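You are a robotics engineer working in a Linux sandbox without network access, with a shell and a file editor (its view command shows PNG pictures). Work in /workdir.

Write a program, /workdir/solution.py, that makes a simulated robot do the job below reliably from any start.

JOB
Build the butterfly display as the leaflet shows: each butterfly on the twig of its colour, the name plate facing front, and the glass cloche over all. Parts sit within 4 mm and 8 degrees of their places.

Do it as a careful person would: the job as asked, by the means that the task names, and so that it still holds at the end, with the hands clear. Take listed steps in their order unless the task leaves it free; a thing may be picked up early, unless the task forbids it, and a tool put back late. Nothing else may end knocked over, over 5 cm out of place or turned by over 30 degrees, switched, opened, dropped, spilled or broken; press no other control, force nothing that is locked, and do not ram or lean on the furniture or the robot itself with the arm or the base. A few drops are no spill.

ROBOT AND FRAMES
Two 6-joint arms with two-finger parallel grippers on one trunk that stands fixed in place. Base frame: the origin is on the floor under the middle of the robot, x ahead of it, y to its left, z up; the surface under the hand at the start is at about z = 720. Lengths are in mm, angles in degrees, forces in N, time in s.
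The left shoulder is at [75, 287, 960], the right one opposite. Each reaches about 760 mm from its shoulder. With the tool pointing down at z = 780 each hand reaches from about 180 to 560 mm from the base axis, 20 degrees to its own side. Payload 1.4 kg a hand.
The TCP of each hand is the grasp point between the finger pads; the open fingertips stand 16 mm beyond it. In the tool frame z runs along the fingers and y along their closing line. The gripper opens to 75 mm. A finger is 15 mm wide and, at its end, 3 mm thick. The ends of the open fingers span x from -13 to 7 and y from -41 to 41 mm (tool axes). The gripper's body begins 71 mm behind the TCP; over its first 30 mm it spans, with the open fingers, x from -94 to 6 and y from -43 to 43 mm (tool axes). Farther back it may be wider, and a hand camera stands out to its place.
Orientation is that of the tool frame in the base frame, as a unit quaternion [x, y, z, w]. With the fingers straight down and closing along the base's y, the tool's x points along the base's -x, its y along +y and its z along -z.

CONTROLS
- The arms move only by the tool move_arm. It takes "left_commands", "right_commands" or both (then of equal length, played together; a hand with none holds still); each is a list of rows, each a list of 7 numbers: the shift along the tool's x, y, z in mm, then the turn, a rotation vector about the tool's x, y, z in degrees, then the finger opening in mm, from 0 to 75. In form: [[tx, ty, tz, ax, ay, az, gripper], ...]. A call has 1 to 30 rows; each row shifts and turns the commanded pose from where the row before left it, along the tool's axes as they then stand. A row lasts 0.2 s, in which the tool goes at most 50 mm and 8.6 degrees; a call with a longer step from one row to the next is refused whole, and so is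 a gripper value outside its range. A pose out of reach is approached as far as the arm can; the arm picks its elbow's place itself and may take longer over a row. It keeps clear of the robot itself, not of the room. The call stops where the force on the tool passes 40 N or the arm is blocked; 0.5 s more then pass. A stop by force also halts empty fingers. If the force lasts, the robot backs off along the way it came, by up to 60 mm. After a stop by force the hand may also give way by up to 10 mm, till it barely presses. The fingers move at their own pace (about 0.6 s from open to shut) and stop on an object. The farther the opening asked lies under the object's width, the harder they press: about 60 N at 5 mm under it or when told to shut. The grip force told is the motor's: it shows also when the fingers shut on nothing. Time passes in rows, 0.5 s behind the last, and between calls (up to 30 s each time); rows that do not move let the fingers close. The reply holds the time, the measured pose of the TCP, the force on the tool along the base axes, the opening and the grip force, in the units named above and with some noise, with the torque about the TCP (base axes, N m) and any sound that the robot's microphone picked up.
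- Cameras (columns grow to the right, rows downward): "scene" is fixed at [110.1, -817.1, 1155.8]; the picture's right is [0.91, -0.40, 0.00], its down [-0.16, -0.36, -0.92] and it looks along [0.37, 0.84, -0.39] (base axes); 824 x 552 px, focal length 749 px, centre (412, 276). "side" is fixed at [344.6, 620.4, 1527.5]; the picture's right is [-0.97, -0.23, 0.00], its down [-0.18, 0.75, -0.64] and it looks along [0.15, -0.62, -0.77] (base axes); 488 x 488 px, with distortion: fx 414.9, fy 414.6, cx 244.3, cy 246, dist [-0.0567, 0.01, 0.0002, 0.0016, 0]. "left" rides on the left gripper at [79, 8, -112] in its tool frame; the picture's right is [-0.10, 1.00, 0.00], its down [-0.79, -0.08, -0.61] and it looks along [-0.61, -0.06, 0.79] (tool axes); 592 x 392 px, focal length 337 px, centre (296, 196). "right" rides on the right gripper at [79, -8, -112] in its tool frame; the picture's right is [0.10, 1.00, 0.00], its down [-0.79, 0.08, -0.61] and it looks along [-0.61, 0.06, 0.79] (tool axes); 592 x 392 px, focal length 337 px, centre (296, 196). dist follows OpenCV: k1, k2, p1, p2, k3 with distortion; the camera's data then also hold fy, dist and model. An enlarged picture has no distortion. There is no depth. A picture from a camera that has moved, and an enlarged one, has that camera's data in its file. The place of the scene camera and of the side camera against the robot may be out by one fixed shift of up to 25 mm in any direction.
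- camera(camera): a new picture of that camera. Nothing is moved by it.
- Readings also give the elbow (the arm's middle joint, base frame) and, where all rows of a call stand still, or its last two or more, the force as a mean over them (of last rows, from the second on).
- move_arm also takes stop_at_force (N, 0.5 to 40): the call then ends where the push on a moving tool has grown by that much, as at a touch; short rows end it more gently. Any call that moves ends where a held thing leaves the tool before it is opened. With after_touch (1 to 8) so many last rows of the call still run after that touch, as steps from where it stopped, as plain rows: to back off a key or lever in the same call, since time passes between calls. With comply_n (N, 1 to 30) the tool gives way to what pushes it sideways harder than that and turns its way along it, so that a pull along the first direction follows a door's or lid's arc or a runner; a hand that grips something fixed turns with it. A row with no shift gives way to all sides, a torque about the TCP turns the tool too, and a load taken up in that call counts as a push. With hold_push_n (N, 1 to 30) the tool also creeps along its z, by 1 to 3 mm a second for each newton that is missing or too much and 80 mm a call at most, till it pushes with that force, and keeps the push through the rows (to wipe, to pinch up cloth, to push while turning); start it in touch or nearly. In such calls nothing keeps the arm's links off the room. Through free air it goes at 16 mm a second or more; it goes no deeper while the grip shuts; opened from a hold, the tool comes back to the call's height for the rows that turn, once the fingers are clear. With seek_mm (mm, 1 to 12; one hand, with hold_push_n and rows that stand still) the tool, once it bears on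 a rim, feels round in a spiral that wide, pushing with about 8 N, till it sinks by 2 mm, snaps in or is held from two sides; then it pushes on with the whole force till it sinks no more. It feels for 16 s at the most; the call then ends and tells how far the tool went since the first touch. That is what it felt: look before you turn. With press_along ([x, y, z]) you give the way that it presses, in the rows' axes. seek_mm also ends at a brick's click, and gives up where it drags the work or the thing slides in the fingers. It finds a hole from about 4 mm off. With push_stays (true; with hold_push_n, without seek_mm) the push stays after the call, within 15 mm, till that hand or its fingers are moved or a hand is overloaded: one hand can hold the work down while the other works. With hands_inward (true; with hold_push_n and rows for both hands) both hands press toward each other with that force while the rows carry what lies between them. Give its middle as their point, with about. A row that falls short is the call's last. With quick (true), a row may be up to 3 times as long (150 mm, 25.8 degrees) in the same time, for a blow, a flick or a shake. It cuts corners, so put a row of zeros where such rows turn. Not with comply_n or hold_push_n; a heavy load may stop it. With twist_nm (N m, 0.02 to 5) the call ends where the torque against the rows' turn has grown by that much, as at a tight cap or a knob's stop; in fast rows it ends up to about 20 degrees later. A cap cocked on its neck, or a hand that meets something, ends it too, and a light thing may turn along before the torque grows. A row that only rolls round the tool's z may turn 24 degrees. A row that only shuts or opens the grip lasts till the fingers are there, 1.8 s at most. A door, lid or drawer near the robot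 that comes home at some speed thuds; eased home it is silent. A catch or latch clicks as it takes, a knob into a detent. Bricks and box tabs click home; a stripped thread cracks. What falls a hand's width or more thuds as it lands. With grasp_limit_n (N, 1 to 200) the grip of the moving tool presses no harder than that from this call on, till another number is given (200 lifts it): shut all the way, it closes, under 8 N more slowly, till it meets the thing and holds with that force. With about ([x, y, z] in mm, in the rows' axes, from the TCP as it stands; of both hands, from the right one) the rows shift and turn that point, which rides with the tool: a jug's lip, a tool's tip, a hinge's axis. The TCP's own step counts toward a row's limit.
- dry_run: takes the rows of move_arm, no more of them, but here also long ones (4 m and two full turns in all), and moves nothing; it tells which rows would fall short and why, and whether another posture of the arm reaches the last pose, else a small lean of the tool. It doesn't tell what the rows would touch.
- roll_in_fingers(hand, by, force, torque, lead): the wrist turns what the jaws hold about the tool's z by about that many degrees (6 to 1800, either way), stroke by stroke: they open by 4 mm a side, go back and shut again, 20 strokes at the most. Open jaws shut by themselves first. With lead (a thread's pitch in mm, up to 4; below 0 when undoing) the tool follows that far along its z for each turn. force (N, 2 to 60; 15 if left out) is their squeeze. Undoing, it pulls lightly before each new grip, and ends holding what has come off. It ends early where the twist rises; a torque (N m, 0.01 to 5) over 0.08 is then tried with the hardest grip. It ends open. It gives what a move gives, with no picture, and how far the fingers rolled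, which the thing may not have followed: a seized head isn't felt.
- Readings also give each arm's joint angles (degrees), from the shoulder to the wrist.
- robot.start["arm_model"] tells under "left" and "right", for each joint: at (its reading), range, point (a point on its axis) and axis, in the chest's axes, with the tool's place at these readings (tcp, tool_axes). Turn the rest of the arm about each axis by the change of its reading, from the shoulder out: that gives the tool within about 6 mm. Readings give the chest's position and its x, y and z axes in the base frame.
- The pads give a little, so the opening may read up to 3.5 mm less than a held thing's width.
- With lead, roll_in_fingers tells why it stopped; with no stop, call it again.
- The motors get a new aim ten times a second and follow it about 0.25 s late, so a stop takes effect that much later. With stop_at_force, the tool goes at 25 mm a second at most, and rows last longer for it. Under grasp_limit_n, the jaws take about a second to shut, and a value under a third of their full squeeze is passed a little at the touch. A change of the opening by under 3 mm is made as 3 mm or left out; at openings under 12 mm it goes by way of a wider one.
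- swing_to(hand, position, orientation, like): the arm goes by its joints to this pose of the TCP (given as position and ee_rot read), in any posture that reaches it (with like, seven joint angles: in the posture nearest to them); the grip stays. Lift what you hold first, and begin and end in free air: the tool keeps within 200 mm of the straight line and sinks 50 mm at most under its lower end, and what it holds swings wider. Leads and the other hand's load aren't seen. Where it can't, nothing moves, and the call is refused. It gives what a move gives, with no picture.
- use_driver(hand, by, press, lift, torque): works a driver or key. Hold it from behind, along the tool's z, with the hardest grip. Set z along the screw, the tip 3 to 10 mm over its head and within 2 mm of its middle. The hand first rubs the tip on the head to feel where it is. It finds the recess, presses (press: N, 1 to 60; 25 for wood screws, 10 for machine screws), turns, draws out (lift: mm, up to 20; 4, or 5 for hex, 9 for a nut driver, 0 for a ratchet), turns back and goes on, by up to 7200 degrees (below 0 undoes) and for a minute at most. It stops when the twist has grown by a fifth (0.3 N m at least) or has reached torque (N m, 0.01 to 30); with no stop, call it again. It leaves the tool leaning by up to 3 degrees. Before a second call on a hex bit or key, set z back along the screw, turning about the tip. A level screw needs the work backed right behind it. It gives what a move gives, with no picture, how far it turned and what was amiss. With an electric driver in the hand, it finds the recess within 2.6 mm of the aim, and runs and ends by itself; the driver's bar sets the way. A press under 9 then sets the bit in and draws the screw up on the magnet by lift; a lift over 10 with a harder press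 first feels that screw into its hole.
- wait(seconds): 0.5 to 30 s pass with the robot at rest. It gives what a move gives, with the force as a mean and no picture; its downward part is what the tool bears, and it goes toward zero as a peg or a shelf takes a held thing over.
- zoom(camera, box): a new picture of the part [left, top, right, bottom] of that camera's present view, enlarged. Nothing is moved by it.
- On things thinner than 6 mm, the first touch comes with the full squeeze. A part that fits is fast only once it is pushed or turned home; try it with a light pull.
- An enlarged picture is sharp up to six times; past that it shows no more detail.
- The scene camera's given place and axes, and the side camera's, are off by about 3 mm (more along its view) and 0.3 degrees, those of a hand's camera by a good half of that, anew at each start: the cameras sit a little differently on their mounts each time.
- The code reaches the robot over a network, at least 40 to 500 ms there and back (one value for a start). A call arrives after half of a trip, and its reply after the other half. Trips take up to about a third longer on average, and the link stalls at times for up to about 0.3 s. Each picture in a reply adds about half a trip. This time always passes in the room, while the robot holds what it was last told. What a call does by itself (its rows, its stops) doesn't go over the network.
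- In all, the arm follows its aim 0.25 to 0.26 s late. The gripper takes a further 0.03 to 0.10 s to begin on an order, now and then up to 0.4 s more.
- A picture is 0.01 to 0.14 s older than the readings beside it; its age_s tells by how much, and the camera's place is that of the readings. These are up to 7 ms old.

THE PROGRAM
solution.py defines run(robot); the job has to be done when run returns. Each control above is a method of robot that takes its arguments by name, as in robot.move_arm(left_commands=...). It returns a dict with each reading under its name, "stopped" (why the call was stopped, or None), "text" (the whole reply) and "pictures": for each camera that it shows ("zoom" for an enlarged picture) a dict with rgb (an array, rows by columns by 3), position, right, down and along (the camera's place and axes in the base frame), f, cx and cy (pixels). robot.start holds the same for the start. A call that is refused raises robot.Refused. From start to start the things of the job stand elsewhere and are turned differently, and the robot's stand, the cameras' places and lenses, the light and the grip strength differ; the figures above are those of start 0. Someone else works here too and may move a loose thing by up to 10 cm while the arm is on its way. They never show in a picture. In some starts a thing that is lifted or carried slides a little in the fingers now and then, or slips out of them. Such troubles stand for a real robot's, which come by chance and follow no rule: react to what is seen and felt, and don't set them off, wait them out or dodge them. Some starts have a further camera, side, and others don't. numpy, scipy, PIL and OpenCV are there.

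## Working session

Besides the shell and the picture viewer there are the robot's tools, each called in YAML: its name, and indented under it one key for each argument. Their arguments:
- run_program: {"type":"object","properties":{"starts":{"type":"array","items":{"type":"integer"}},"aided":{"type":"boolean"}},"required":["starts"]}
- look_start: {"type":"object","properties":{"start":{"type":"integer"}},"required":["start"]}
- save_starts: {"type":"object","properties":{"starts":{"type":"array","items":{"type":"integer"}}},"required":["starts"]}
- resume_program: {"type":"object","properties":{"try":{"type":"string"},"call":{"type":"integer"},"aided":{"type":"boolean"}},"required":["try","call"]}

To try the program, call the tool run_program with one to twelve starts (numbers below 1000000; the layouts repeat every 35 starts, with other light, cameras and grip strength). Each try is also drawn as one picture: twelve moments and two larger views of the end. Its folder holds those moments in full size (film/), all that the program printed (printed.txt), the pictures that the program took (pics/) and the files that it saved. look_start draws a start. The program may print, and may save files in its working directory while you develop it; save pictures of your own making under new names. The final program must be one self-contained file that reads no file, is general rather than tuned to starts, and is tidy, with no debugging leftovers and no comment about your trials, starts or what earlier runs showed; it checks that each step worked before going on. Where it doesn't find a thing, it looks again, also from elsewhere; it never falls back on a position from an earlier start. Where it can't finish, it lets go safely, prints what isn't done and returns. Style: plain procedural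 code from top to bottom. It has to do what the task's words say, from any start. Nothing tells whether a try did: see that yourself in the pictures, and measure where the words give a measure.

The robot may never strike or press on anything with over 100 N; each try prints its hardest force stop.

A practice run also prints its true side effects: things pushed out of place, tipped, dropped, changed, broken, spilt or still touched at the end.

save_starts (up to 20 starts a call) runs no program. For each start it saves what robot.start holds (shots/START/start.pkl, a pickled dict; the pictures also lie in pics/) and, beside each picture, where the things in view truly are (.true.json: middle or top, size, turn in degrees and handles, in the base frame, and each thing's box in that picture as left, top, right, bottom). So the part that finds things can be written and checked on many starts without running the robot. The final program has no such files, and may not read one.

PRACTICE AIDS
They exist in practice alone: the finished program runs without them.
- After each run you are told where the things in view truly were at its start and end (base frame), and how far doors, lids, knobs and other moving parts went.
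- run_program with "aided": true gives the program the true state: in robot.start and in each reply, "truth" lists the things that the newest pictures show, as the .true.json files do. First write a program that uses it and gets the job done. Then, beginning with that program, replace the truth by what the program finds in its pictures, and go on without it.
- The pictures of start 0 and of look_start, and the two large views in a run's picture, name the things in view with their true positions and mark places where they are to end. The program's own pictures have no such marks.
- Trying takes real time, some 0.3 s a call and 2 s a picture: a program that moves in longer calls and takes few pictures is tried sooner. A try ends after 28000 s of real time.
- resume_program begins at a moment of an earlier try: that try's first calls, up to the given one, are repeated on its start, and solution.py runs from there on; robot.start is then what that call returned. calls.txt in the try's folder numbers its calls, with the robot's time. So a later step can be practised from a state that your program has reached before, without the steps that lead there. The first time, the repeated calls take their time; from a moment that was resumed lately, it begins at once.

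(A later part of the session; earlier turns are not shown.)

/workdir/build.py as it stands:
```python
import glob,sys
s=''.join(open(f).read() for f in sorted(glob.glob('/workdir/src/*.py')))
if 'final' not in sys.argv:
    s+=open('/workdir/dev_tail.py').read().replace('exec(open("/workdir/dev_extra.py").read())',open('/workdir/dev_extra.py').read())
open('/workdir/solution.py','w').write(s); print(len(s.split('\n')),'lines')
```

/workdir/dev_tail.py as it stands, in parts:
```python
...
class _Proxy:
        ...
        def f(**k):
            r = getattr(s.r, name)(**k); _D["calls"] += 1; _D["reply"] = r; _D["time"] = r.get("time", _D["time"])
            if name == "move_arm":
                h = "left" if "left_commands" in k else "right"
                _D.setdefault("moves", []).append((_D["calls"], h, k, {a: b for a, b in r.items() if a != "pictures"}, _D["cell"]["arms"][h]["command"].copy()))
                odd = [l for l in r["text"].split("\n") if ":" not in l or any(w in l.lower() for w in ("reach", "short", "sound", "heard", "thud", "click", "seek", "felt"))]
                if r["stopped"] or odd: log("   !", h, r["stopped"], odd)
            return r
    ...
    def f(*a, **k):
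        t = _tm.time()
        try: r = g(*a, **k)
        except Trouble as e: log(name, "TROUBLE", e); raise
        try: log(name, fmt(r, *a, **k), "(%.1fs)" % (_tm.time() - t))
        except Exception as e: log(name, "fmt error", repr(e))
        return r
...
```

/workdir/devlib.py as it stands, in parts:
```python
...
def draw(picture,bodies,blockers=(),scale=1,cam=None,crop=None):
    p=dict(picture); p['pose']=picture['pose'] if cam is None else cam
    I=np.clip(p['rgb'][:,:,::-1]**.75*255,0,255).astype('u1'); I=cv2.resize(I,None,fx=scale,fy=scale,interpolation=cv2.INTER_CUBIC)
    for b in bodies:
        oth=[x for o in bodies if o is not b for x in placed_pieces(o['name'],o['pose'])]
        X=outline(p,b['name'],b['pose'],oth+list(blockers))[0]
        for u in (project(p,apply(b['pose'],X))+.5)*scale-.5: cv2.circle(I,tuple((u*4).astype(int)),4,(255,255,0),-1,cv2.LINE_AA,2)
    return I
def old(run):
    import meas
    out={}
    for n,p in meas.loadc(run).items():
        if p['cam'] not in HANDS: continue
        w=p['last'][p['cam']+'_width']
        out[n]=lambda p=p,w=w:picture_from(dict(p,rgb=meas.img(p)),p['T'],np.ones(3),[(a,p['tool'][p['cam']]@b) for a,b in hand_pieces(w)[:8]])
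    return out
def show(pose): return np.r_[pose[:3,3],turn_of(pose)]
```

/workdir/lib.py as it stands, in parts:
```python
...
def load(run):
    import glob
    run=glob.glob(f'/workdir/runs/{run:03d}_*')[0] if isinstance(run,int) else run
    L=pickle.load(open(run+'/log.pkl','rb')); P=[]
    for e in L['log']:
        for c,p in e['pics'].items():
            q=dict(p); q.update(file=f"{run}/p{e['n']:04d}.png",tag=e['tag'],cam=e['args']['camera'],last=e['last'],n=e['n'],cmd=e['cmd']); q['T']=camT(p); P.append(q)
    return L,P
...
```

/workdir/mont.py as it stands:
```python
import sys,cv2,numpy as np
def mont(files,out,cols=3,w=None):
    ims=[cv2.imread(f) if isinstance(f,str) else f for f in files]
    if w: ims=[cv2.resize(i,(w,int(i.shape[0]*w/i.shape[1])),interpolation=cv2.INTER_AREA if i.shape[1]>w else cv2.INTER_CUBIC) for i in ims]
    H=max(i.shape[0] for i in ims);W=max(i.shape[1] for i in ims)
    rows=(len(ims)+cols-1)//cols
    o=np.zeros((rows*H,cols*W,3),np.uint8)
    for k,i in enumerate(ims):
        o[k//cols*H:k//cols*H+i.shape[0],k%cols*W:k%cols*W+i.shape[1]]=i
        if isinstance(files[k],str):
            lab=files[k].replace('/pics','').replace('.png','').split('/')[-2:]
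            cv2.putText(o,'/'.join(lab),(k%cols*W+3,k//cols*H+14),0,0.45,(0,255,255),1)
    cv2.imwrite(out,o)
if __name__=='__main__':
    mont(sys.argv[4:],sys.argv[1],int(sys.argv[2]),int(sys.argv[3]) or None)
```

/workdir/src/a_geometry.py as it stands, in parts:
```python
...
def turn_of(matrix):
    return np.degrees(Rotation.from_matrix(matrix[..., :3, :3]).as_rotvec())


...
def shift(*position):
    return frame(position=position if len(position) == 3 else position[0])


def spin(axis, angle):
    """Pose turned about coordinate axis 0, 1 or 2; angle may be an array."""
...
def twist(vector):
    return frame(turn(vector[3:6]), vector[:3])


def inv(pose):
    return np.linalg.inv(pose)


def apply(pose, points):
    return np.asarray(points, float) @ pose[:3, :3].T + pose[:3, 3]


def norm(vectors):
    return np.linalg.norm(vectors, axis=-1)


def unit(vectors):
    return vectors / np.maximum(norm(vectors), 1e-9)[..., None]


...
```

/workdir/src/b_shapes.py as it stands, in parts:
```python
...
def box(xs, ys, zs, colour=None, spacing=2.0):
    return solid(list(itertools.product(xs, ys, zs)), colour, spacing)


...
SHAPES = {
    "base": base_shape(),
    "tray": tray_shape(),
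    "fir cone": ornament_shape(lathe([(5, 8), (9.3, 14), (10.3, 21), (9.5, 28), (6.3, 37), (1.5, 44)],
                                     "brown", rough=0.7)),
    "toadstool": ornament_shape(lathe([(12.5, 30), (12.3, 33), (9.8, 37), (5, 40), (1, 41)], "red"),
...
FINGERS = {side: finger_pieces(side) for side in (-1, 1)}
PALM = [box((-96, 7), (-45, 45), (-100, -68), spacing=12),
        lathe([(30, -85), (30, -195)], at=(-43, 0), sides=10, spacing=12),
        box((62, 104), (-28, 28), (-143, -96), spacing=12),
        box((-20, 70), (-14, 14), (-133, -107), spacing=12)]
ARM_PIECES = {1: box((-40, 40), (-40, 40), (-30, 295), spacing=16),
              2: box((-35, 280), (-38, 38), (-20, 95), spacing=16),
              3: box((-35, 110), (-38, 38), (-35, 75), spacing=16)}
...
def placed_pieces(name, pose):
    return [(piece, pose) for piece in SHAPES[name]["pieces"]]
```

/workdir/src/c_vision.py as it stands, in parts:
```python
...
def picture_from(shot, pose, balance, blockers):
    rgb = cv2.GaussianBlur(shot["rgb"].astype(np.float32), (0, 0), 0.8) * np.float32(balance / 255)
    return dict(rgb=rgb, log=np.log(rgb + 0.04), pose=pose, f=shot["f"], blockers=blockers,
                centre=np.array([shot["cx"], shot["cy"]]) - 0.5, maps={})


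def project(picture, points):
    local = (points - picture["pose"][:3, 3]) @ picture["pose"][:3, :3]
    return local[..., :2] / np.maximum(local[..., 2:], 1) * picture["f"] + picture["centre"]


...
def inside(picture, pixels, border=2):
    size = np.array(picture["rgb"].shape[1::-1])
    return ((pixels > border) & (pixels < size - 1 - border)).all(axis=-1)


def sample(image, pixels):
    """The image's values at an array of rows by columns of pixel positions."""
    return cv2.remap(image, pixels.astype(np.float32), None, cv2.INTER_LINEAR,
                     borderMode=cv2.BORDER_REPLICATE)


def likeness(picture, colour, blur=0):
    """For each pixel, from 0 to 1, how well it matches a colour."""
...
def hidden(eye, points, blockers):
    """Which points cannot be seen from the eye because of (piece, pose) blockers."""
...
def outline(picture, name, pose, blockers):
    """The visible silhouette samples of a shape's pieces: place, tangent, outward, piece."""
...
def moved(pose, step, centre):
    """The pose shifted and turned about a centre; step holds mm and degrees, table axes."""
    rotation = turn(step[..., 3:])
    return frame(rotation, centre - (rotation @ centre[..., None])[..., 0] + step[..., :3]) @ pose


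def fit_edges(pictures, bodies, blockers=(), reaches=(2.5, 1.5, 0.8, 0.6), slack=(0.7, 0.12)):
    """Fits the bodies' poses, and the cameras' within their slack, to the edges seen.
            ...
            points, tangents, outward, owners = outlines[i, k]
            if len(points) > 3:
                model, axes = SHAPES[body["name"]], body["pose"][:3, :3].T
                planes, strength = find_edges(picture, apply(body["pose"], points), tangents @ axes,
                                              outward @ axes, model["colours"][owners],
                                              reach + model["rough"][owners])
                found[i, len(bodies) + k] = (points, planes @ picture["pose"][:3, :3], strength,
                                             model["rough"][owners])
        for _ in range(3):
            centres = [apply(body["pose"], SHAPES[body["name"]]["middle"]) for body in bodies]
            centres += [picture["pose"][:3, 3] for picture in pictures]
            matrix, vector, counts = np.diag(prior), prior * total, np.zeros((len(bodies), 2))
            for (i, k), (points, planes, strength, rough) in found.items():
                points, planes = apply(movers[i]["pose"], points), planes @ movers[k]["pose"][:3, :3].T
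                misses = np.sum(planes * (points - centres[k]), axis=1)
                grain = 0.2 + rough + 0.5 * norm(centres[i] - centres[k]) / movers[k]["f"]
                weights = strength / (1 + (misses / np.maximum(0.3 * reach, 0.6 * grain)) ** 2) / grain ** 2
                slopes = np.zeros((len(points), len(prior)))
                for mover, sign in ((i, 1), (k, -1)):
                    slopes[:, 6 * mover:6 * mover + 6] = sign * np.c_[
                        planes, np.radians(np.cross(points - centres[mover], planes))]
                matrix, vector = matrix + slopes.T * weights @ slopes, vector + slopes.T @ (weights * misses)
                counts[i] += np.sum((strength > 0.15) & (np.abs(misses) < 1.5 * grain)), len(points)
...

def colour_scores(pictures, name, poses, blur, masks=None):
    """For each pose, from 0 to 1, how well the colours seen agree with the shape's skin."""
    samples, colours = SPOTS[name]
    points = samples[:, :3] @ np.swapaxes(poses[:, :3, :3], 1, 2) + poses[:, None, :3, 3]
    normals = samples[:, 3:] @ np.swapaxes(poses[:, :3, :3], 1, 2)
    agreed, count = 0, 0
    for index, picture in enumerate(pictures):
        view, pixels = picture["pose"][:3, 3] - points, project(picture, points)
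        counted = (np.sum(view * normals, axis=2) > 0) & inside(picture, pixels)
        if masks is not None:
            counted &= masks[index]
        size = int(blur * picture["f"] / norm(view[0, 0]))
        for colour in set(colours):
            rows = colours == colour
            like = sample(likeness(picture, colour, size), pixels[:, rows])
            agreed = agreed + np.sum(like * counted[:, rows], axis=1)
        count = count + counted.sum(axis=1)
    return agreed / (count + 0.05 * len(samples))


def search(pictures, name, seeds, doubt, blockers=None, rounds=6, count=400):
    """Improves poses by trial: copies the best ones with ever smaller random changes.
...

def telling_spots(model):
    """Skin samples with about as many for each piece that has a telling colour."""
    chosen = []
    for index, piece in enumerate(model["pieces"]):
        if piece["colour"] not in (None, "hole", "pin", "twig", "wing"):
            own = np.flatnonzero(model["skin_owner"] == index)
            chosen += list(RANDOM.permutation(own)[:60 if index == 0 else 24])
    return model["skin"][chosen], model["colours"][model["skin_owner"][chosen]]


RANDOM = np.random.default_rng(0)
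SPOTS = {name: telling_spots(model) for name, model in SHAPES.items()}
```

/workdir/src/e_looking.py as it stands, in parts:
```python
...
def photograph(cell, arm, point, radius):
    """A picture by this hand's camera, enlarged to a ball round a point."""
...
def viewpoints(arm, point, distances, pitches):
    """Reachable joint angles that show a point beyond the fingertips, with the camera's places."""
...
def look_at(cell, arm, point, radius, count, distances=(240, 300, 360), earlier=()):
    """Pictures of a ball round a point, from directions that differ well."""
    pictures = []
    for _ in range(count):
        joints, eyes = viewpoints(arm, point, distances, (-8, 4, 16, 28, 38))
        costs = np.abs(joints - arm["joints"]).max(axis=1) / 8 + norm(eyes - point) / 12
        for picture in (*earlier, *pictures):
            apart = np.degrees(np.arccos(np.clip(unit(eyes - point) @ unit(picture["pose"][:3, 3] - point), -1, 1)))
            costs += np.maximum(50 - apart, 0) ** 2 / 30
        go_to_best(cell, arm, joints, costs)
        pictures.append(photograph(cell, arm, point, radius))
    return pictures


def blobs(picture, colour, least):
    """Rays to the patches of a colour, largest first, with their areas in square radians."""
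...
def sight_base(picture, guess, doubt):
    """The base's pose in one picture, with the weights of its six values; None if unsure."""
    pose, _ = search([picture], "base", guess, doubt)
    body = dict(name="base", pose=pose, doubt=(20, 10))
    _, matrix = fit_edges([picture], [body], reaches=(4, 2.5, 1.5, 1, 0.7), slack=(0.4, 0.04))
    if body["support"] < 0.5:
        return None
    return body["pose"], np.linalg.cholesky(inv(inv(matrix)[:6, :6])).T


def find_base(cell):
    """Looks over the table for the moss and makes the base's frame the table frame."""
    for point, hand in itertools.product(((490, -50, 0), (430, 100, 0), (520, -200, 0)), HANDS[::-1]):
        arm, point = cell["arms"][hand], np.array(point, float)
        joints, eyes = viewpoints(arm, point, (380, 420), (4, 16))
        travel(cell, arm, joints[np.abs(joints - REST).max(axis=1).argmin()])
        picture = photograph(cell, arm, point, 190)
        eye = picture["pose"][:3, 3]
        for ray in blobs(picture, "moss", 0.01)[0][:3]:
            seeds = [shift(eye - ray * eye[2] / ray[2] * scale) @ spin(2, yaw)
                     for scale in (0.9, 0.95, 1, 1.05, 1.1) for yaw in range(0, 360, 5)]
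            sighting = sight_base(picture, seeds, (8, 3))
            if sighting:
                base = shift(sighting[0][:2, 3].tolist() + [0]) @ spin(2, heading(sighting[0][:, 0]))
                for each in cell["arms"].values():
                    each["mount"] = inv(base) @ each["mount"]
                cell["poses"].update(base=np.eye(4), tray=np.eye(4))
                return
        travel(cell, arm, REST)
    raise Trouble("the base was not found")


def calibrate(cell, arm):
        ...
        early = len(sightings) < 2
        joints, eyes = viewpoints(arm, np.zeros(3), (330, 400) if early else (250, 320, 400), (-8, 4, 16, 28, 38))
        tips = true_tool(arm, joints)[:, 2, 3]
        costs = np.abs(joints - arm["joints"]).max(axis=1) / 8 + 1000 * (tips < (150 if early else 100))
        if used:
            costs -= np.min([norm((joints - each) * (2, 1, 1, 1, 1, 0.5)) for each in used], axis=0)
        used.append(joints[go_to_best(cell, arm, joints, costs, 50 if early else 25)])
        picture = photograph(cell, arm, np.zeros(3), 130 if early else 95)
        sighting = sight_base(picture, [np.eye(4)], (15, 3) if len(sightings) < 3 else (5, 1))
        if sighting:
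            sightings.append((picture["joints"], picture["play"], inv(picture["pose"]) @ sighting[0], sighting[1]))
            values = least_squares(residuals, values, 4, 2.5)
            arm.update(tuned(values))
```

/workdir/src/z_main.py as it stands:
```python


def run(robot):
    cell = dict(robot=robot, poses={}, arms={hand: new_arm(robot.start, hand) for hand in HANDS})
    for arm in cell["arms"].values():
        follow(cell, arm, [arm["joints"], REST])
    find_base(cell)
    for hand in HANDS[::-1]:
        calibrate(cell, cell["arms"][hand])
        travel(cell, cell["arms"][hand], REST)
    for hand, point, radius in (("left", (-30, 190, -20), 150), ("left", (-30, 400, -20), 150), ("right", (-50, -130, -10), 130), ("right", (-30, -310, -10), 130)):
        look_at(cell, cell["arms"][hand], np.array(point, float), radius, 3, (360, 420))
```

```bash
cd /workdir && cat > t.py <<'E'
from devlib import *
P=old(6); ims=[]
for n in list(P):
    p=P[n]()
    if p['f']<400: continue
    pose,sc=search([p],'base',[twist([10,-8,5,1,2,2])],(15,3)); b=dict(name='base',pose=pose,doubt=(20,10))
    fit_edges([p],[b],reaches=(4,3,2.5,1.5,1,.7),slack=(.4,.04))
    bad=np.abs(show(b['pose'])).max()>1.6
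    if bad: print(n,show(pose),round(sc,2),show(b['pose']),round(b['support'],2)); ims.append(draw(p,[b]))
    else: print(round(b['support'],2),end=' ')
if ims: mont(ims[:6],'v/a.png',3)
E
python3 t.py
```

```text
0.87 0.97 0.96 0.97 16 [ 19.26  -1.74 -37.86   5.63   5.97  -2.69] 0.79 [ 20.39  -1.45 -38.1    8.02   2.65  -1.48] 0.25
19 [ 10.91   3.52 -25.04   7.82   6.51   1.75] 0.8 [ 0.59  3.2  -7.42  8.05  8.8   4.21] 0.48
0.97 25 [ 20.92   8.4  -25.54  -3.34   7.35  -0.13] 0.81 [ 10.35   5.08 -16.04  -2.06  11.23   2.55] 0.3
0.87 0.96 0.96 37 [ 6.02  0.21 -9.22  3.05  8.47  1.74] 0.82 [-1.71  0.81 -4.37  0.98  8.64  1.37] 0.54
0.96 0.82 46 [ 15.91  16.63 -12.32  -1.08   3.08   2.54] 0.83 [11.03 10.71 -7.6   0.47  2.09  5.1 ] 0.4
0.95 0.97 55 [ 5.31  9.04 -9.63 -1.6  11.49  2.09] 0.82 [  3.22   4.68 -10.17   0.31  12.42   0.83] 0.56
58 [ 14.18  23.79 -18.11   1.16   1.51   4.12] 0.84 [ 8.08 13.56 -9.67  0.36 -0.14  2.87] 0.4
0.97 0.96 0.91 0.97 74 [ -3.1  -20.95 -29.46  -3.21  -0.67   1.7 ] 0.81 [ -1.82 -20.22 -32.44  -6.53  -0.87  -4.05] 0.22
77 [ 17.16   2.43 -18.94   5.38   6.44   3.8 ] 0.83 [-2.24  1.95 -3.8   3.39  9.51  3.76] 0.5
80 [13.34  1.75 -7.65  1.56  3.6  -0.45] 0.82 [ 1.22  1.67  0.37 -0.02 -0.05  0.27] 0.97
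0.96 0.96 0.96 0.97 0.97 0.97 0.96 0.96 0.96 0.96 0.97 0.96 0.97 0.96 0.97 0.97 131 [ 35.06 -29.53 -24.27   3.06   2.92  11.36] 0.82 [ 15.26  -9.26 -13.44   4.61   3.74  16.08] 0.33
0.96 
```

```bash
cd /workdir && python3 - <<'E'
s=open('src/c_vision.py').read()
a=s.index('def colour_scores')
s=s[:a]+'''def telling_spots(model):
    """Skin samples, about as many of each piece with a telling colour: place, normal, weight."""
    chosen = []
    for index, piece in enumerate(model["pieces"]):
        if piece["colour"] not in UNTELLING:
            own = np.flatnonzero(model["skin_owner"] == index)
            chosen += list(RANDOM.permutation(own)[:60 if index == 0 else 24])
    return np.c_[model["skin"][chosen], np.ones(len(chosen))], model["colours"][model["skin_owner"][chosen]]


RANDOM = np.random.default_rng(0)
UNTELLING = (None, "hole", "pin", "twig", "wing")
SPOTS = {name: telling_spots(model) for name, model in SHAPES.items()}


def spots_in_sight(picture, name, pose, blockers):
    """The spots that are in sight, and some beside the outline that count against a colour."""
    (spots, colours), eye = SPOTS[name], picture["pose"][:3, 3]
    seen = ~hidden(eye, apply(pose, spots[:, :3]), placed_pieces(name, pose) + blockers + picture["blockers"])
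    points, tangents, outward, owners = outline(picture, name, pose, blockers)
    shades, view = SHAPES[name]["colours"][owners], unit(apply(inv(pose), eye) - points)
    beside = points + 2 * unit(outward - view * np.sum(outward * view, axis=1)[:, None])
    halo = RANDOM.permutation(np.flatnonzero(~np.isin(shades, UNTELLING[1:])))[:seen.sum() // 2]
    return (np.r_[spots[seen], np.c_[beside, view, -np.ones(len(view))][halo]],
            np.r_[colours[seen], shades[halo]])


def colour_scores(pictures, spot_sets, poses, blur):
    """For each pose, up to 1, how well the colours in the pictures agree with the spots."""
    agreed, count, axes = 0, np.full(len(poses), 8.0), np.swapaxes(poses[:, :3, :3], 1, 2)
    for picture, (spots, colours) in zip(pictures, spot_sets):
        points = spots[:, :3] @ axes + poses[:, None, :3, 3]
        view, pixels = picture["pose"][:3, 3] - points, project(picture, points)
        weights = spots[:, 6] * (np.sum(view * (spots[:, 3:6] @ axes), axis=2) > 0) * inside(picture, pixels)
        size = int(blur * picture["f"] / norm(picture["pose"][:3, 3] - poses[0, :3, 3]))
        for colour in set(colours):
            rows = colours == colour
            agreed = agreed + np.sum(sample(likeness(picture, colour, size), pixels[:, rows])
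                                     * weights[:, rows], axis=1)
        count += np.maximum(weights, 0).sum(axis=1)
    return agreed / count


def search(pictures, name, seeds, doubt, blockers=None, rounds=7, count=400):
    """Improves poses by trial: copies the best ones with ever smaller random changes.

    doubt gives the first changes in mm and degrees. With blockers the seeds lie
    close together, and only what is in sight at the first counts. Gives pose and score.
    """
    spot_sets = [SPOTS[name] if blockers is None else spots_in_sight(picture, name, seeds[0], blockers)
                 for picture in pictures]
    poses, spread = np.asarray(seeds), np.repeat(doubt, 6 // len(doubt))
    for index in range(rounds + 1):
        scores = colour_scores(pictures, spot_sets, poses, 2.0 if index < 4 else 0.7)
        best = poses[np.argsort(-scores)[:count // 16]]
        parents = best[RANDOM.integers(len(best), size=count)]
        steps = RANDOM.normal(size=(count, 6)) * spread * 0.7 ** index
        middles = parents[:, :3, :3] @ SHAPES[name]["middle"] + parents[:, :3, 3]
        poses = np.concatenate([best, moved(parents, steps, middles)])
    return best[0], scores.max()
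'''
open('src/c_vision.py','w').write(s)
s=open('src/e_looking.py').read()
s=s.replace('''    pose, _ = search([picture], "base", guess, doubt)
    body = dict(name="base", pose=pose, doubt=(20, 10))
    _, matrix = fit_edges([picture], [body], reaches=(4, 2.5, 1.5, 1, 0.7), slack=(0.4, 0.04))
    if body["support"] < 0.5:
        return None
    return body["pose"], np.linalg.cholesky(inv(inv(matrix)[:6, :6])).T
''','''    for _ in range(3):
        body = dict(name="base", pose=search([picture], "base", [guess], doubt, [])[0], doubt=(20, 10))
        _, matrix = fit_edges([picture], [body], reaches=(4, 3, 2.5, 1.5, 1, 0.7), slack=(0.4, 0.04))
        if body["support"] > 0.72:
            return body["pose"], np.linalg.cholesky(inv(inv(matrix)[:6, :6])).T
    return None
''').replace('sight_base(picture, seeds, (8, 3))','sight_base(picture, search([picture], "base", seeds, (4, 1))[0], (10, 2))').replace("sight_base(picture, [np.eye(4)], (15, 3)","sight_base(picture, np.eye(4), (15, 2)")
open('src/e_looking.py','w').write(s)
E
sed -i 's/(15,3)); b=/(15,2),[]); b=/' t.py; python3 t.py
```

```text
0.87 0.97 0.96 0.97 0.97 0.97 0.97 0.96 0.97 0.96 0.96 37 [ 9.13  2.36 -1.04 -3.2   1.45  5.02] 0.75 [ 4.82  5.17  0.32 -2.37  2.94  8.18] 0.41
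0.96 0.96 0.96 0.95 0.97 0.95 0.96 0.97 0.96 0.91 0.97 74 [ 6.01  2.99  0.67 -4.64  3.93  5.27] 0.74 [ 3.8   5.48  1.8  -2.45  4.11  8.69] 0.38
77 [ 7.15  3.25  1.59 -1.95 -0.4   6.39] 0.73 [ 7.35  3.2   0.67 -6.55  0.56  4.17] 0.36
80 [10.28  1.22 -2.43  0.25 -1.24  0.46] 0.78 [ 1.22  1.67  0.37 -0.02 -0.05  0.27] 0.97
0.96 0.96 0.96 0.97 0.97 0.97 0.96 104 [-2.74  6.05  8.52  2.12  2.07  7.11] 0.77 [-1.44 -0.99  0.85  0.43 -0.27  9.07] 0.34
107 [ 6.94 -6.52  3.94  4.54  4.36 -0.13] 0.72 [  8.5  -21.99  -6.6    3.96   2.83  -1.2 ] 0.2
0.96 0.97 0.96 0.97 0.97 0.97 0.97 0.95 0.96 
```

```bash
cd /workdir && python3 - <<'E'
s=open('src/c_vision.py').read()
s=s.replace('''    poses, spread = np.asarray(seeds), np.repeat(doubt, 6 // len(doubt))
    for index in range(rounds + 1):
        scores = colour_scores(pictures, spot_sets, poses, 2.0 if index < 4 else 0.7)
        best = poses[np.argsort(-scores)[:count // 16]]
        parents = best[RANDOM.integers(len(best), size=count)]
        steps = RANDOM.normal(size=(count, 6)) * spread * 0.7 ** index
        middles = parents[:, :3, :3] @ SHAPES[name]["middle"] + parents[:, :3, 3]
        poses = np.concatenate([best, moved(parents, steps, middles)])
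    return best[0], scores.max()
''','''    poses, spread = np.asarray(seeds), np.repeat(doubt, 6 // len(doubt))
    middle = np.r_[SHAPES[name]["middle"], 1]
    for index in range(rounds + 1):
        scores = colour_scores(pictures, spot_sets, poses, 2.0 if index < 4 else 0.7)
        if blockers is not None:
            strays = np.c_[((poses - seeds[0]) @ middle)[:, :3], turn_of(poses @ inv(seeds[0]))]
            scores -= 0.006 * norm(strays / spread) ** 2
        best = poses[np.argsort(-scores)[:count // 16]]
        parents = best[RANDOM.integers(len(best), size=count)]
        steps = RANDOM.normal(size=(count, 6)) * spread * 0.7 ** index
        poses = np.concatenate([best, moved(parents, steps, (parents @ middle)[:, :3])])
    return best[0], scores.max()
''')
open('src/c_vision.py','w').write(s)
E
python3 t.py; python3 build.py
```

```text
0.87 0.97 0.96 0.97 0.97 0.97 0.97 0.96 28 [ 7.61 -2.62 -1.52  1.24  2.09  2.72] 0.73 [ 9.23 -0.29 -2.73  0.07  2.99  4.9 ] 0.28
0.96 0.96 0.96 0.96 0.96 0.96 0.95 0.97 0.95 0.96 0.97 0.96 0.91 0.97 0.96 0.96 80 [ 7.43  2.05 -2.65  1.33  1.19  0.9 ] 0.73 [ 1.22  1.67  0.37 -0.02 -0.05  0.27] 0.97
0.96 0.96 0.96 0.97 0.97 0.97 0.96 0.96 0.96 0.96 0.97 0.96 0.97 0.96 0.97 0.97 0.95 0.96 1064 lines
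```

run_program:
  starts: [1]

```text
start 1: the program ran to its end; ended at 8 s after 4 calls; force stops 0; side effects: none; picture: runs/010_start1/film.png
truly, at the start (base frame, mm): round cloche base middle [523.0, -104.0, 747.0], turned -89.0 degrees; lower branch middle [529.0, 69.0, 748.0], turned -95.0 degrees; blue butterfly middle [506.0, -364.0, 763.0], turned -89.0 degrees; orange butterfly middle [582.0, -393.0, 763.0], turned -89.0 degrees; white butterfly middle [432.0, -410.0, 763.0], turned -89.0 degrees; green butterfly middle [580.0, -243.0, 763.0], turned -89.0 degrees; upper branch middle [637.0, 86.0, 764.0], turned 137.0 degrees; yellow butterfly middle [433.0, -485.0, 763.0], turned -89.0 degrees; red butterfly middle [581.0, -318.0, 763.0], turned -89.0 degrees; pink butterfly middle [431.0, -335.0, 763.0], turned -89.0 degrees; teal butterfly middle [507.0, -439.0, 763.0], turned -89.0 degrees; purple butterfly middle [505.0, -289.0, 763.0], turned -89.0 degrees; snail shell middle [448.0, 162.0, 744.0], turned 126.0 degrees; toadstool middle [375.0, 246.0, 750.0], turned 94.0 degrees; fir cone middle [374.0, 309.0, 751.0], turned -114.0 degrees; butterfly name plate middle [383.0, -106.0, 748.0], turned -89.0 degrees
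truly, at the end (base frame, mm): round cloche base middle [523.0, -104.0, 747.0], turned -89.0 degrees; lower branch middle [529.0, 69.0, 748.0], turned -95.0 degrees; blue butterfly middle [506.0, -364.0, 763.0], turned -89.0 degrees; orange butterfly middle [582.0, -393.0, 763.0], turned -89.0 degrees; white butterfly middle [432.0, -410.0, 763.0], turned -89.0 degrees; green butterfly middle [580.0, -243.0, 763.0], turned -89.0 degrees; upper branch middle [637.0, 86.0, 764.0], turned 137.0 degrees; yellow butterfly middle [433.0, -485.0, 763.0], turned -89.0 degrees; red butterfly middle [581.0, -318.0, 763.0], turned -89.0 degrees; pink butterfly middle [431.0, -335.0, 763.0], turned -89.0 degrees; teal butterfly middle [507.0, -439.0, 763.0], turned -89.0 degrees; purple butterfly middle [505.0, -289.0, 763.0], turned -89.0 degrees; snail shell middle [448.0, 162.0, 744.0], turned 126.0 degrees; toadstool middle [375.0, 246.0, 750.0], turned 94.0 degrees; fir cone middle [374.0, 309.0, 751.0], turned -114.0 degrees; butterfly name plate middle [383.0, -106.0, 748.0], turned -89.0 degrees

  File "solution.py", line 1001, in run
    calibrate(cell, cell["arms"][hand])
    ~~~~~~~~~^^^^^^^^^^^^^^^^^^^^^^^^^^
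  File "solution.py", line 1039, in f
    try: r = g(*a, **k)
             ~^^^^^^^^^
  File "solution.py", line 986, in calibrate
    used.append(joints[go_to_best(cell, arm, joints, costs, 50 if early else 25)])
                       ~~~~~~~~~~^^^^^^^^^^^^^^^^^^^^^^^^^^^^^^^^^^^^^^^^^^^^^^^
  File "solution.py", line 902, in go_to_best
    raise Trouble("the %s hand finds no place to look from" % arm["hand"])
<run_path>.Trouble: the right hand finds no place to look from

calls 4 robot time 8 real 6
```

```bash
cd /workdir && python3 - <<'E'
s=open('src/b_shapes.py').read()
s=s.replace('''{1: box((-40, 40), (-40, 40), (-30, 295), spacing=16),
              2:''','''{2:''')
open('src/b_shapes.py','w').write(s)
E
cat runs/010*/log.txt | head -8; python3 build.py
```

```text
[1 3s] follow ('left', 2, array([371., 299., 380.])) (1.8s)
[2 5s] follow ('right', 2, array([ 372., -302.,  381.])) (1.8s)
[3 8s] follow ('right', 2, array([ 397., -165.,  247.])) (1.6s)
[4 8s] fit_edges #0 [4] base [ 509.48 -121.82    1.75    1.02    3.8    -5.04] s0.48 (0.0s)
[4 8s] fit_edges #1 [4] base [ 504.97 -122.02   -2.41    3.71   -3.79   -9.65] s0.37 (0.0s)
[4 8s] fit_edges #2 [4] base [ 514.53 -115.33   -7.49   -0.37    2.07   -0.81] s0.80 (0.0s)
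[4 8s] calibrate TROUBLE the right hand finds no place to look from
[4 8s] Traceback (most recent call last):
1063 lines
```

run_program:
  starts: [1]

```text
start 1: the program ran to its end; ended at 132 s after 82 calls; force stops 0; side effects: none; picture: runs/011_start1/film.png
truly, at the start (base frame, mm): round cloche base middle [523.0, -104.0, 747.0], turned -89.0 degrees; lower branch middle [529.0, 69.0, 748.0], turned -95.0 degrees; blue butterfly middle [506.0, -364.0, 763.0], turned -89.0 degrees; orange butterfly middle [582.0, -393.0, 763.0], turned -89.0 degrees; white butterfly middle [432.0, -410.0, 763.0], turned -89.0 degrees; green butterfly middle [580.0, -243.0, 763.0], turned -89.0 degrees; upper branch middle [637.0, 86.0, 764.0], turned 137.0 degrees; yellow butterfly middle [433.0, -485.0, 763.0], turned -89.0 degrees; red butterfly middle [581.0, -318.0, 763.0], turned -89.0 degrees; pink butterfly middle [431.0, -335.0, 763.0], turned -89.0 degrees; teal butterfly middle [507.0, -439.0, 763.0], turned -89.0 degrees; purple butterfly middle [505.0, -289.0, 763.0], turned -89.0 degrees; snail shell middle [448.0, 162.0, 744.0], turned 126.0 degrees; toadstool middle [375.0, 246.0, 750.0], turned 94.0 degrees; fir cone middle [374.0, 309.0, 751.0], turned -114.0 degrees; butterfly name plate middle [383.0, -106.0, 748.0], turned -89.0 degrees
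truly, at the end (base frame, mm): round cloche base middle [523.0, -104.0, 747.0], turned -89.0 degrees; lower branch middle [529.0, 69.0, 748.0], turned -95.0 degrees; blue butterfly middle [506.0, -364.0, 763.0], turned -89.0 degrees; orange butterfly middle [582.0, -393.0, 763.0], turned -89.0 degrees; white butterfly middle [432.0, -410.0, 763.0], turned -89.0 degrees; green butterfly middle [580.0, -243.0, 763.0], turned -89.0 degrees; upper branch middle [637.0, 86.0, 764.0], turned 137.0 degrees; yellow butterfly middle [433.0, -485.0, 763.0], turned -89.0 degrees; red butterfly middle [581.0, -318.0, 763.0], turned -89.0 degrees; pink butterfly middle [431.0, -335.0, 763.0], turned -89.0 degrees; teal butterfly middle [507.0, -439.0, 763.0], turned -89.0 degrees; purple butterfly middle [505.0, -289.0, 763.0], turned -89.0 degrees; snail shell middle [448.0, 162.0, 744.0], turned 126.0 degrees; toadstool middle [375.0, 246.0, 750.0], turned 94.0 degrees; fir cone middle [374.0, 309.0, 751.0], turned -114.0 degrees; butterfly name plate middle [383.0, -106.0, 748.0], turned -89.0 degrees
calls 82 robot time 131 real 101
```

```bash
cd /workdir && grep -v follow runs/011*/log.txt | cut -c1-260; ls runs/011*/ | head -5; python3 mont.py v/a.png 4 480 $(ls runs/011*/p0*.png | tail -12)
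```

```text
[4 8s] fit_edges #0 [4] base [ 516.1  -113.64   -8.4    -2.38    2.61  -12.76] s0.37 (0.0s)
[4 8s] fit_edges #1 [4] base [ 516.08 -113.61   -8.38   -2.43    2.6   -12.85] s0.36 (0.0s)
[4 8s] fit_edges #2 [4] base [ 516.08 -113.63   -8.36   -2.41    2.61  -12.86] s0.36 (0.0s)
[7 13s] fit_edges #3 [7] base [ 545.69 -132.17   13.6     1.67   -0.41   12.2 ] s0.26 (0.0s)
[7 13s] fit_edges #4 [7] base [ 557.56 -143.66    5.77    3.48    3.42   16.72] s0.25 (0.0s)
[7 13s] fit_edges #5 [7] base [ 545.63 -132.05   13.72    1.68   -0.39   12.21] s0.25 (0.0s)
[13 25s] fit_edges #6 [13] base [ 573.56 -137.14    1.21   -2.77   -0.12   18.46] s0.29 (0.0s)
[13 25s] fit_edges #7 [13] base [ 573.95 -137.39    0.88   -2.92   -0.05   19.29] s0.33 (0.0s)
[13 25s] fit_edges #8 [13] base [ 573.58 -137.17    1.19   -2.77   -0.13   18.42] s0.29 (0.0s)
[16 29s] fit_edges #9 [16] base [ 515.72 -112.67   -9.06   -0.51    2.01   -0.48] s0.89 (0.0s)
[18 31s] fit_edges #10 [18] base [ 0.42 -1.18 -8.63 -0.87  1.91 -0.07] s0.90 (0.0s)
[20 34s] fit_edges #11 [20] base [-1.52  4.46 -1.47 -0.17  1.47  0.61] s0.91 (0.0s)
[22 40s] fit_edges #12 [22] base [ 0.26  0.45  1.65 -0.15  0.42 -0.08] s0.96 (0.0s)
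[24 42s] fit_edges #13 [24] base [ 0.75  0.47 -0.34  0.03  0.02  0.  ] s0.96 (0.0s)
[26 46s] fit_edges #14 [26] base [ 0.71 -1.61 -1.05 -0.17 -0.41 -0.2 ] s0.96 (0.0s)
[28 51s] fit_edges #15 [28] base [ 0.05 -0.29 -0.44 -0.06  0.1   0.03] s0.96 (0.0s)
[30 54s] fit_edges #16 [30] base [-0.1   1.52 -0.41  0.27 -0.44  0.2 ] s0.93 (0.0s)
[32 56s] fit_edges #17 [32] base [ 0.49 -0.49  0.57 -0.07  0.08 -0.06] s0.95 (0.0s)
[34 59s] fit_edges #18 [34] base [ 0.08  0.12 -0.07  0.   -0.15 -0.  ] s0.96 (0.0s)
[36 62s] fit_edges #19 [36] base [ 0.07  0.02  0.51 -0.01 -0.18 -0.03] s0.91 (0.0s)
[36 62s] calibrate ('right', array([-0.54,  0.13, -0.08, -1.61,  0.94, -1.37]), array([-516.54,  109.36, -766.25,   -0.07,   -0.77,   -0.49]), array([ 0.89, -1.  ,  1.15,  0.06,  0.03, -0.05])) (24.0s)
[39 68s] fit_edges #20 [39] base [ 13.54 -12.06  23.01  -3.08  -3.09   2.53] s0.87 (0.0s)
[41 70s] fit_edges #21 [41] base [-1.57 -4.28  0.81 -0.5   0.19 -0.08] s0.90 (0.0s)
[43 73s] fit_edges #22 [43] base [12.58 -0.63  3.27  0.01 -0.72  0.29] s0.93 (0.0s)
[45 76s] fit_edges #23 [45] base [-0.77 -2.33  3.15 -0.15  0.3   0.  ] s0.96 (0.0s)
[47 77s] fit_edges #24 [47] base [-2.84 -1.36 -2.87 -0.08  0.66  0.03] s0.96 (0.0s)
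[49 80s] fit_edges #25 [49] base [0.17 0.48 0.09 0.01 0.04 0.07] s0.94 (0.0s)
[51 82s] fit_edges #26 [51] base [ 0.4   1.27 -1.47 -0.01  0.05  0.03] s0.95 (0.0s)
[53 84s] fit_edges #27 [53] base [ 0.05 -0.02  0.86 -0.17 -0.01  0.06] s0.94 (0.0s)
[55 86s] fit_edges #28 [55] base [-0.6  -1.31 -0.76 -0.02  0.02 -0.16] s0.95 (0.0s)
[57 88s] fit_edges #29 [57] base [ 0.79  0.63  0.85 -0.08 -0.03  0.16] s0.94 (0.0s)
[57 88s] calibrate ('left', array([-0.2 ,  0.84, -0.  ,  4.25, -1.72,  1.5 ]), array([-476.12,  114.73, -772.54,    0.31,   -1.41,    0.13]), array([ 2.17,  0.25, -0.43, -0.08, -0.1 , -0.15])) (21.6s)
calls.txt
film
film.png
log.pkl
log.txt
```

View /workdir/v/a.png

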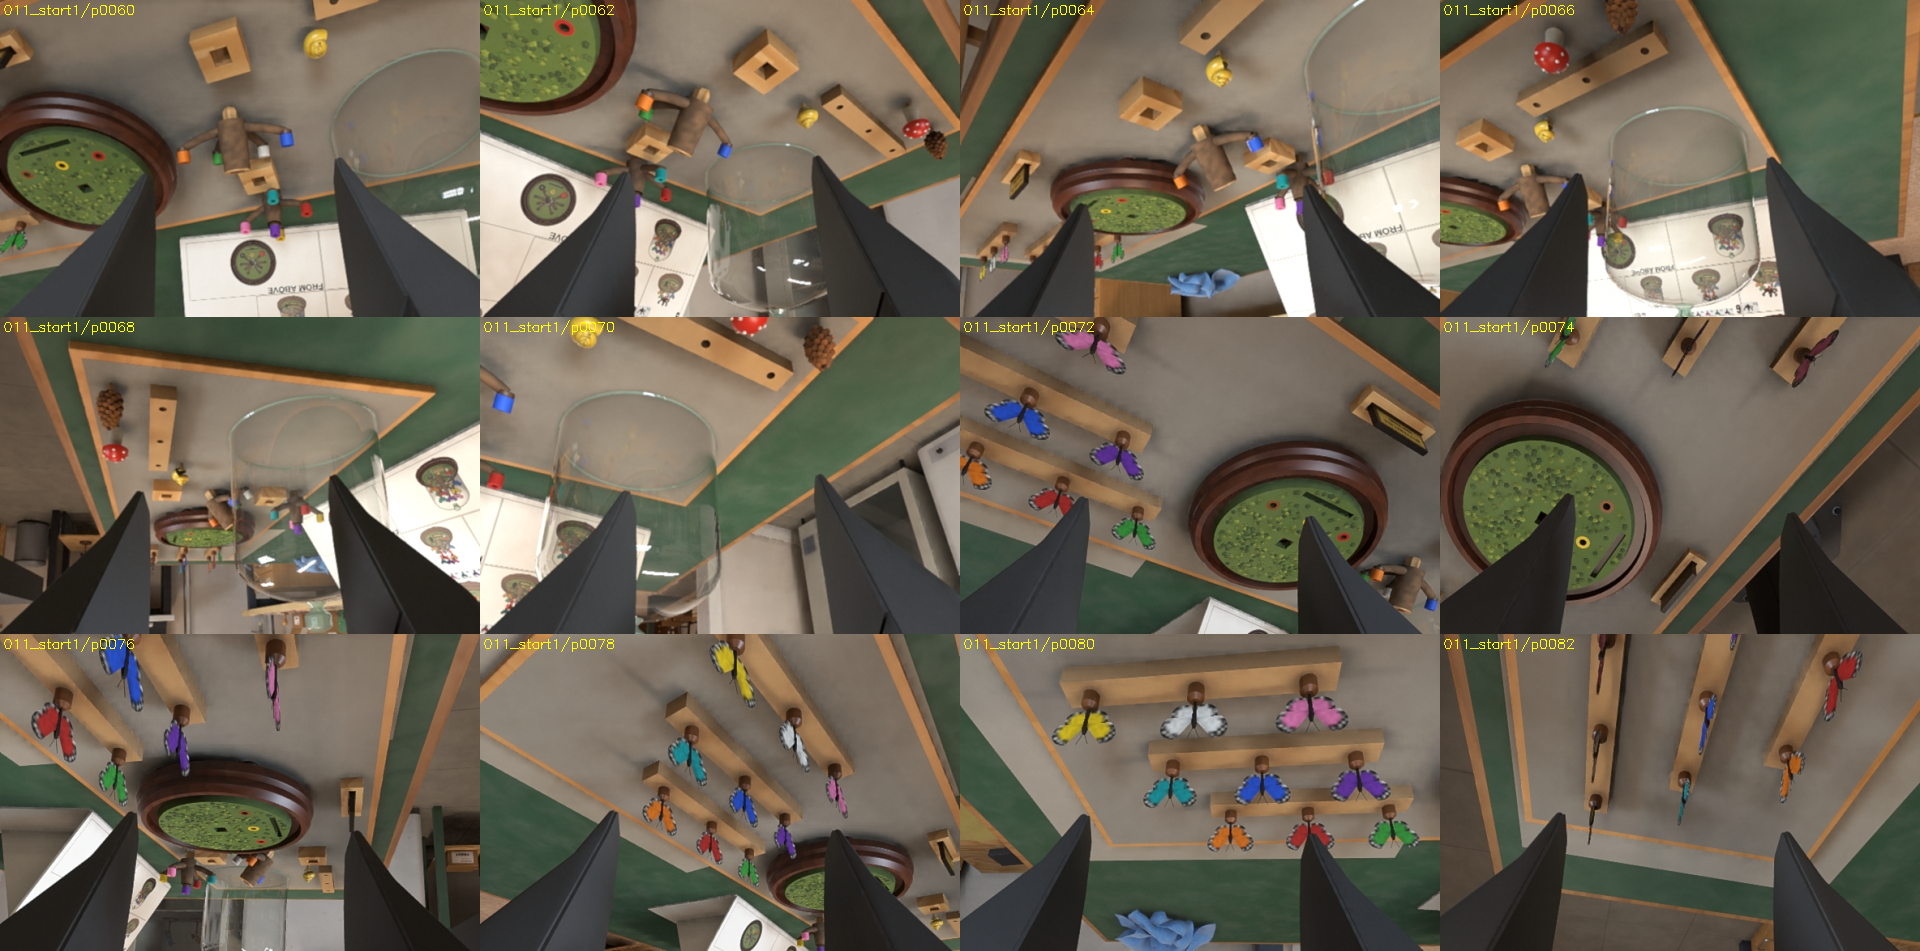

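```bash
cd /workdir && python3 - <<'E'
s=open('src/e_looking.py').read()
s=s.replace('''        _, matrix = fit_edges([picture], [body], reaches=(4, 3, 2.5, 1.5, 1, 0.7), slack=(0.4, 0.04))
''','''        fit_edges([picture], [body], reaches=(5, 4, 3, 2))
        turns = body["pose"] @ spin(2, np.arange(0, 360, 1.5))
        body["pose"] = turns[colour_scores([picture], [SPOTS["base"]], turns, 2).argmax()]
        _, matrix = fit_edges([picture], [body], reaches=(4, 3, 2.5, 1.5, 1, 0.7), slack=(0.4, 0.04))
''')
s=s.replace('''            seeds = [shift(eye - ray * eye[2] / ray[2] * scale) @ spin(2, yaw)
                     for scale in (0.9, 0.95, 1, 1.05, 1.1) for yaw in range(0, 360, 5)]
            sighting = sight_base(picture, search([picture], "base", seeds, (4, 1))[0], (10, 2))
''','''            sighting = sight_base(picture, shift(eye - ray * eye[2] / ray[2]), (12, 2))
''')
s=s.replace("joints, eyes = viewpoints(arm, point, distances, (-8, 4, 16, 28, 38))\n        costs = np.abs(joints - arm[\"joints\"]).max(axis=1) / 8 + norm(eyes - point) / 12","joints, eyes = viewpoints(arm, point, distances, (-8, 4, 14, 24))\n        costs = np.abs(joints - arm[\"joints\"]).max(axis=1) / 8 + norm(eyes - point) / 12")
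s=s.replace("np.maximum(50 - apart, 0) ** 2 / 30","np.maximum(40 - apart, 0) ** 2 / 20")
open('src/e_looking.py','w').write(s)
s=open('src/z_main.py').read()
s=s.replace('''(("left", (-30, 190, -20), 150), ("left", (-30, 400, -20), 150), ("right", (-50, -130, -10), 130), ("right", (-30, -310, -10), 130))''','''(("left", (-30, 190, -20), 150), ("left", (-50, 400, -20), 150), ("right", (-60, -110, -10), 150), ("right", (-40, -290, -10), 150))''')
open('src/z_main.py','w').write(s)
E
cat >> devlib.py <<'E'
_ALL=[*FINGERS[-1],*FINGERS[1],*PALM,*ARM_PIECES.values()]
def rundir(r): return glob.glob(f'/workdir/runs/{r:03d}_*')[0]
def numbers(r): return sorted(int(f[-8:-4]) for f in glob.glob(rundir(r)+'/p0*.pkl'))
def meta(r,n): return pickle.load(open(f'{rundir(r)}/p{n:04d}.pkl','rb'))
def pic(r,n,balance=None):
    m=meta(r,n); rgb=cv2.imread(f'{rundir(r)}/p{n:04d}.png')[:,:,::-1]
    p=picture_from(dict(m['shot'],rgb=rgb),m['pose'],m['arms'][m['hand']]['balance'] if balance is None else balance,[(_ALL[i],b) for i,b in m['blockers']]); p.update(n=n,hand=m['hand']); return p
E
python3 build.py; cat > t.py <<'E'
from devlib import *
for n in (4,7,10,13,16):
    if n not in numbers(11): continue
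    p=pic(11,n); eye=p['pose'][:3,3]
    for ray in blobs(p,'moss',.01)[0][:3]:
        r=sight_base(p,shift(eye-ray*eye[2]/ray[2]),(12,2)); print(n,r and show(r[0]))
E
python3 t.py
```

```text
1064 lines
4 [ 514.83 -114.98   -7.91   -1.02    2.     -0.54]
7 None
13 None
16 [ 515.7  -112.69   -9.02   -0.5     2.02   -0.48]
```

```bash
cd /workdir && cat > t.py <<'E'
from devlib import *
ims=[]
for n in (7,13):
    p=pic(11,n); eye=p['pose'][:3,3]
    ray=blobs(p,'moss',.01)[0][0]; g=shift(eye-ray*eye[2]/ray[2]); b=dict(name='base',pose=search([p],'base',[g],(12,2),[])[0],doubt=(20,10)); ims.append(draw(p,[b]))
    fit_edges([p],[b],reaches=(5,4,3,2)); ims.append(draw(p,[b])); ims.append(cv2.cvtColor((likeness(p,'moss')*255).astype('u1'),cv2.COLOR_GRAY2BGR))
mont(ims,'v/a.png',3)
E
python3 t.py
```

```text
(no output)
```

View /workdir/v/a.png

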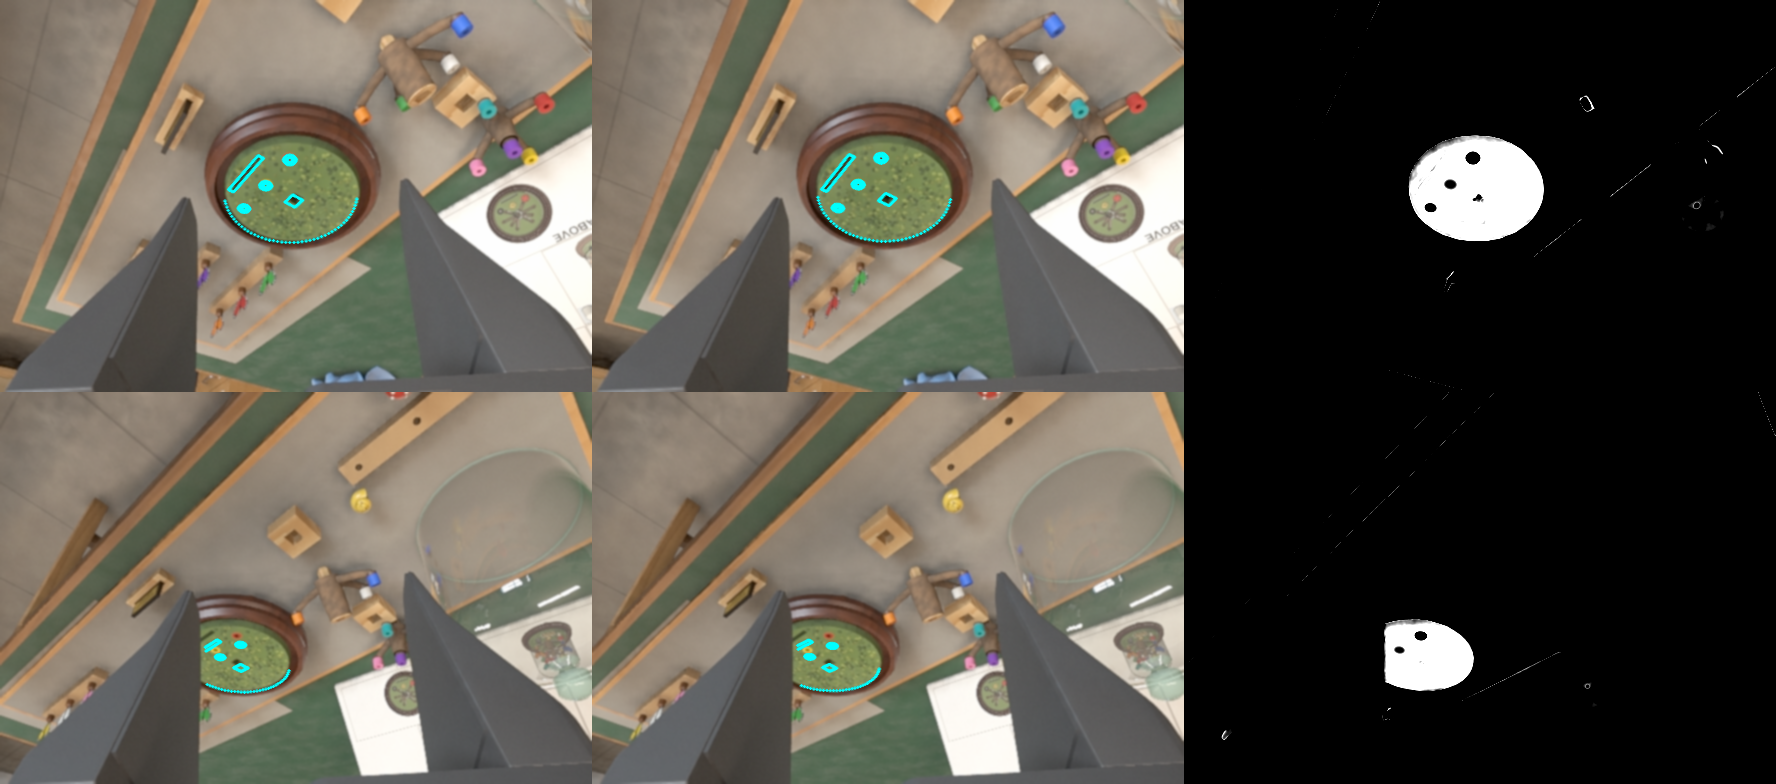

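```bash
cd /workdir && python3 - <<'E'
s=open('src/e_looking.py').read()
s=s.replace('''            sighting = sight_base(picture, shift(eye - ray * eye[2] / ray[2]), (12, 2))
''','''            middle = eye - ray * eye[2] / ray[2]
            sighting = sight_base(photograph(cell, arm, middle, 100), shift(middle), (12, 2))
''')
s=s.replace("viewpoints(arm, point, (380, 420), (4, 16))","viewpoints(arm, point, (360, 390), (4, 16))")
open('src/e_looking.py','w').write(s)
E
python3 build.py
```

```text
1065 lines
```

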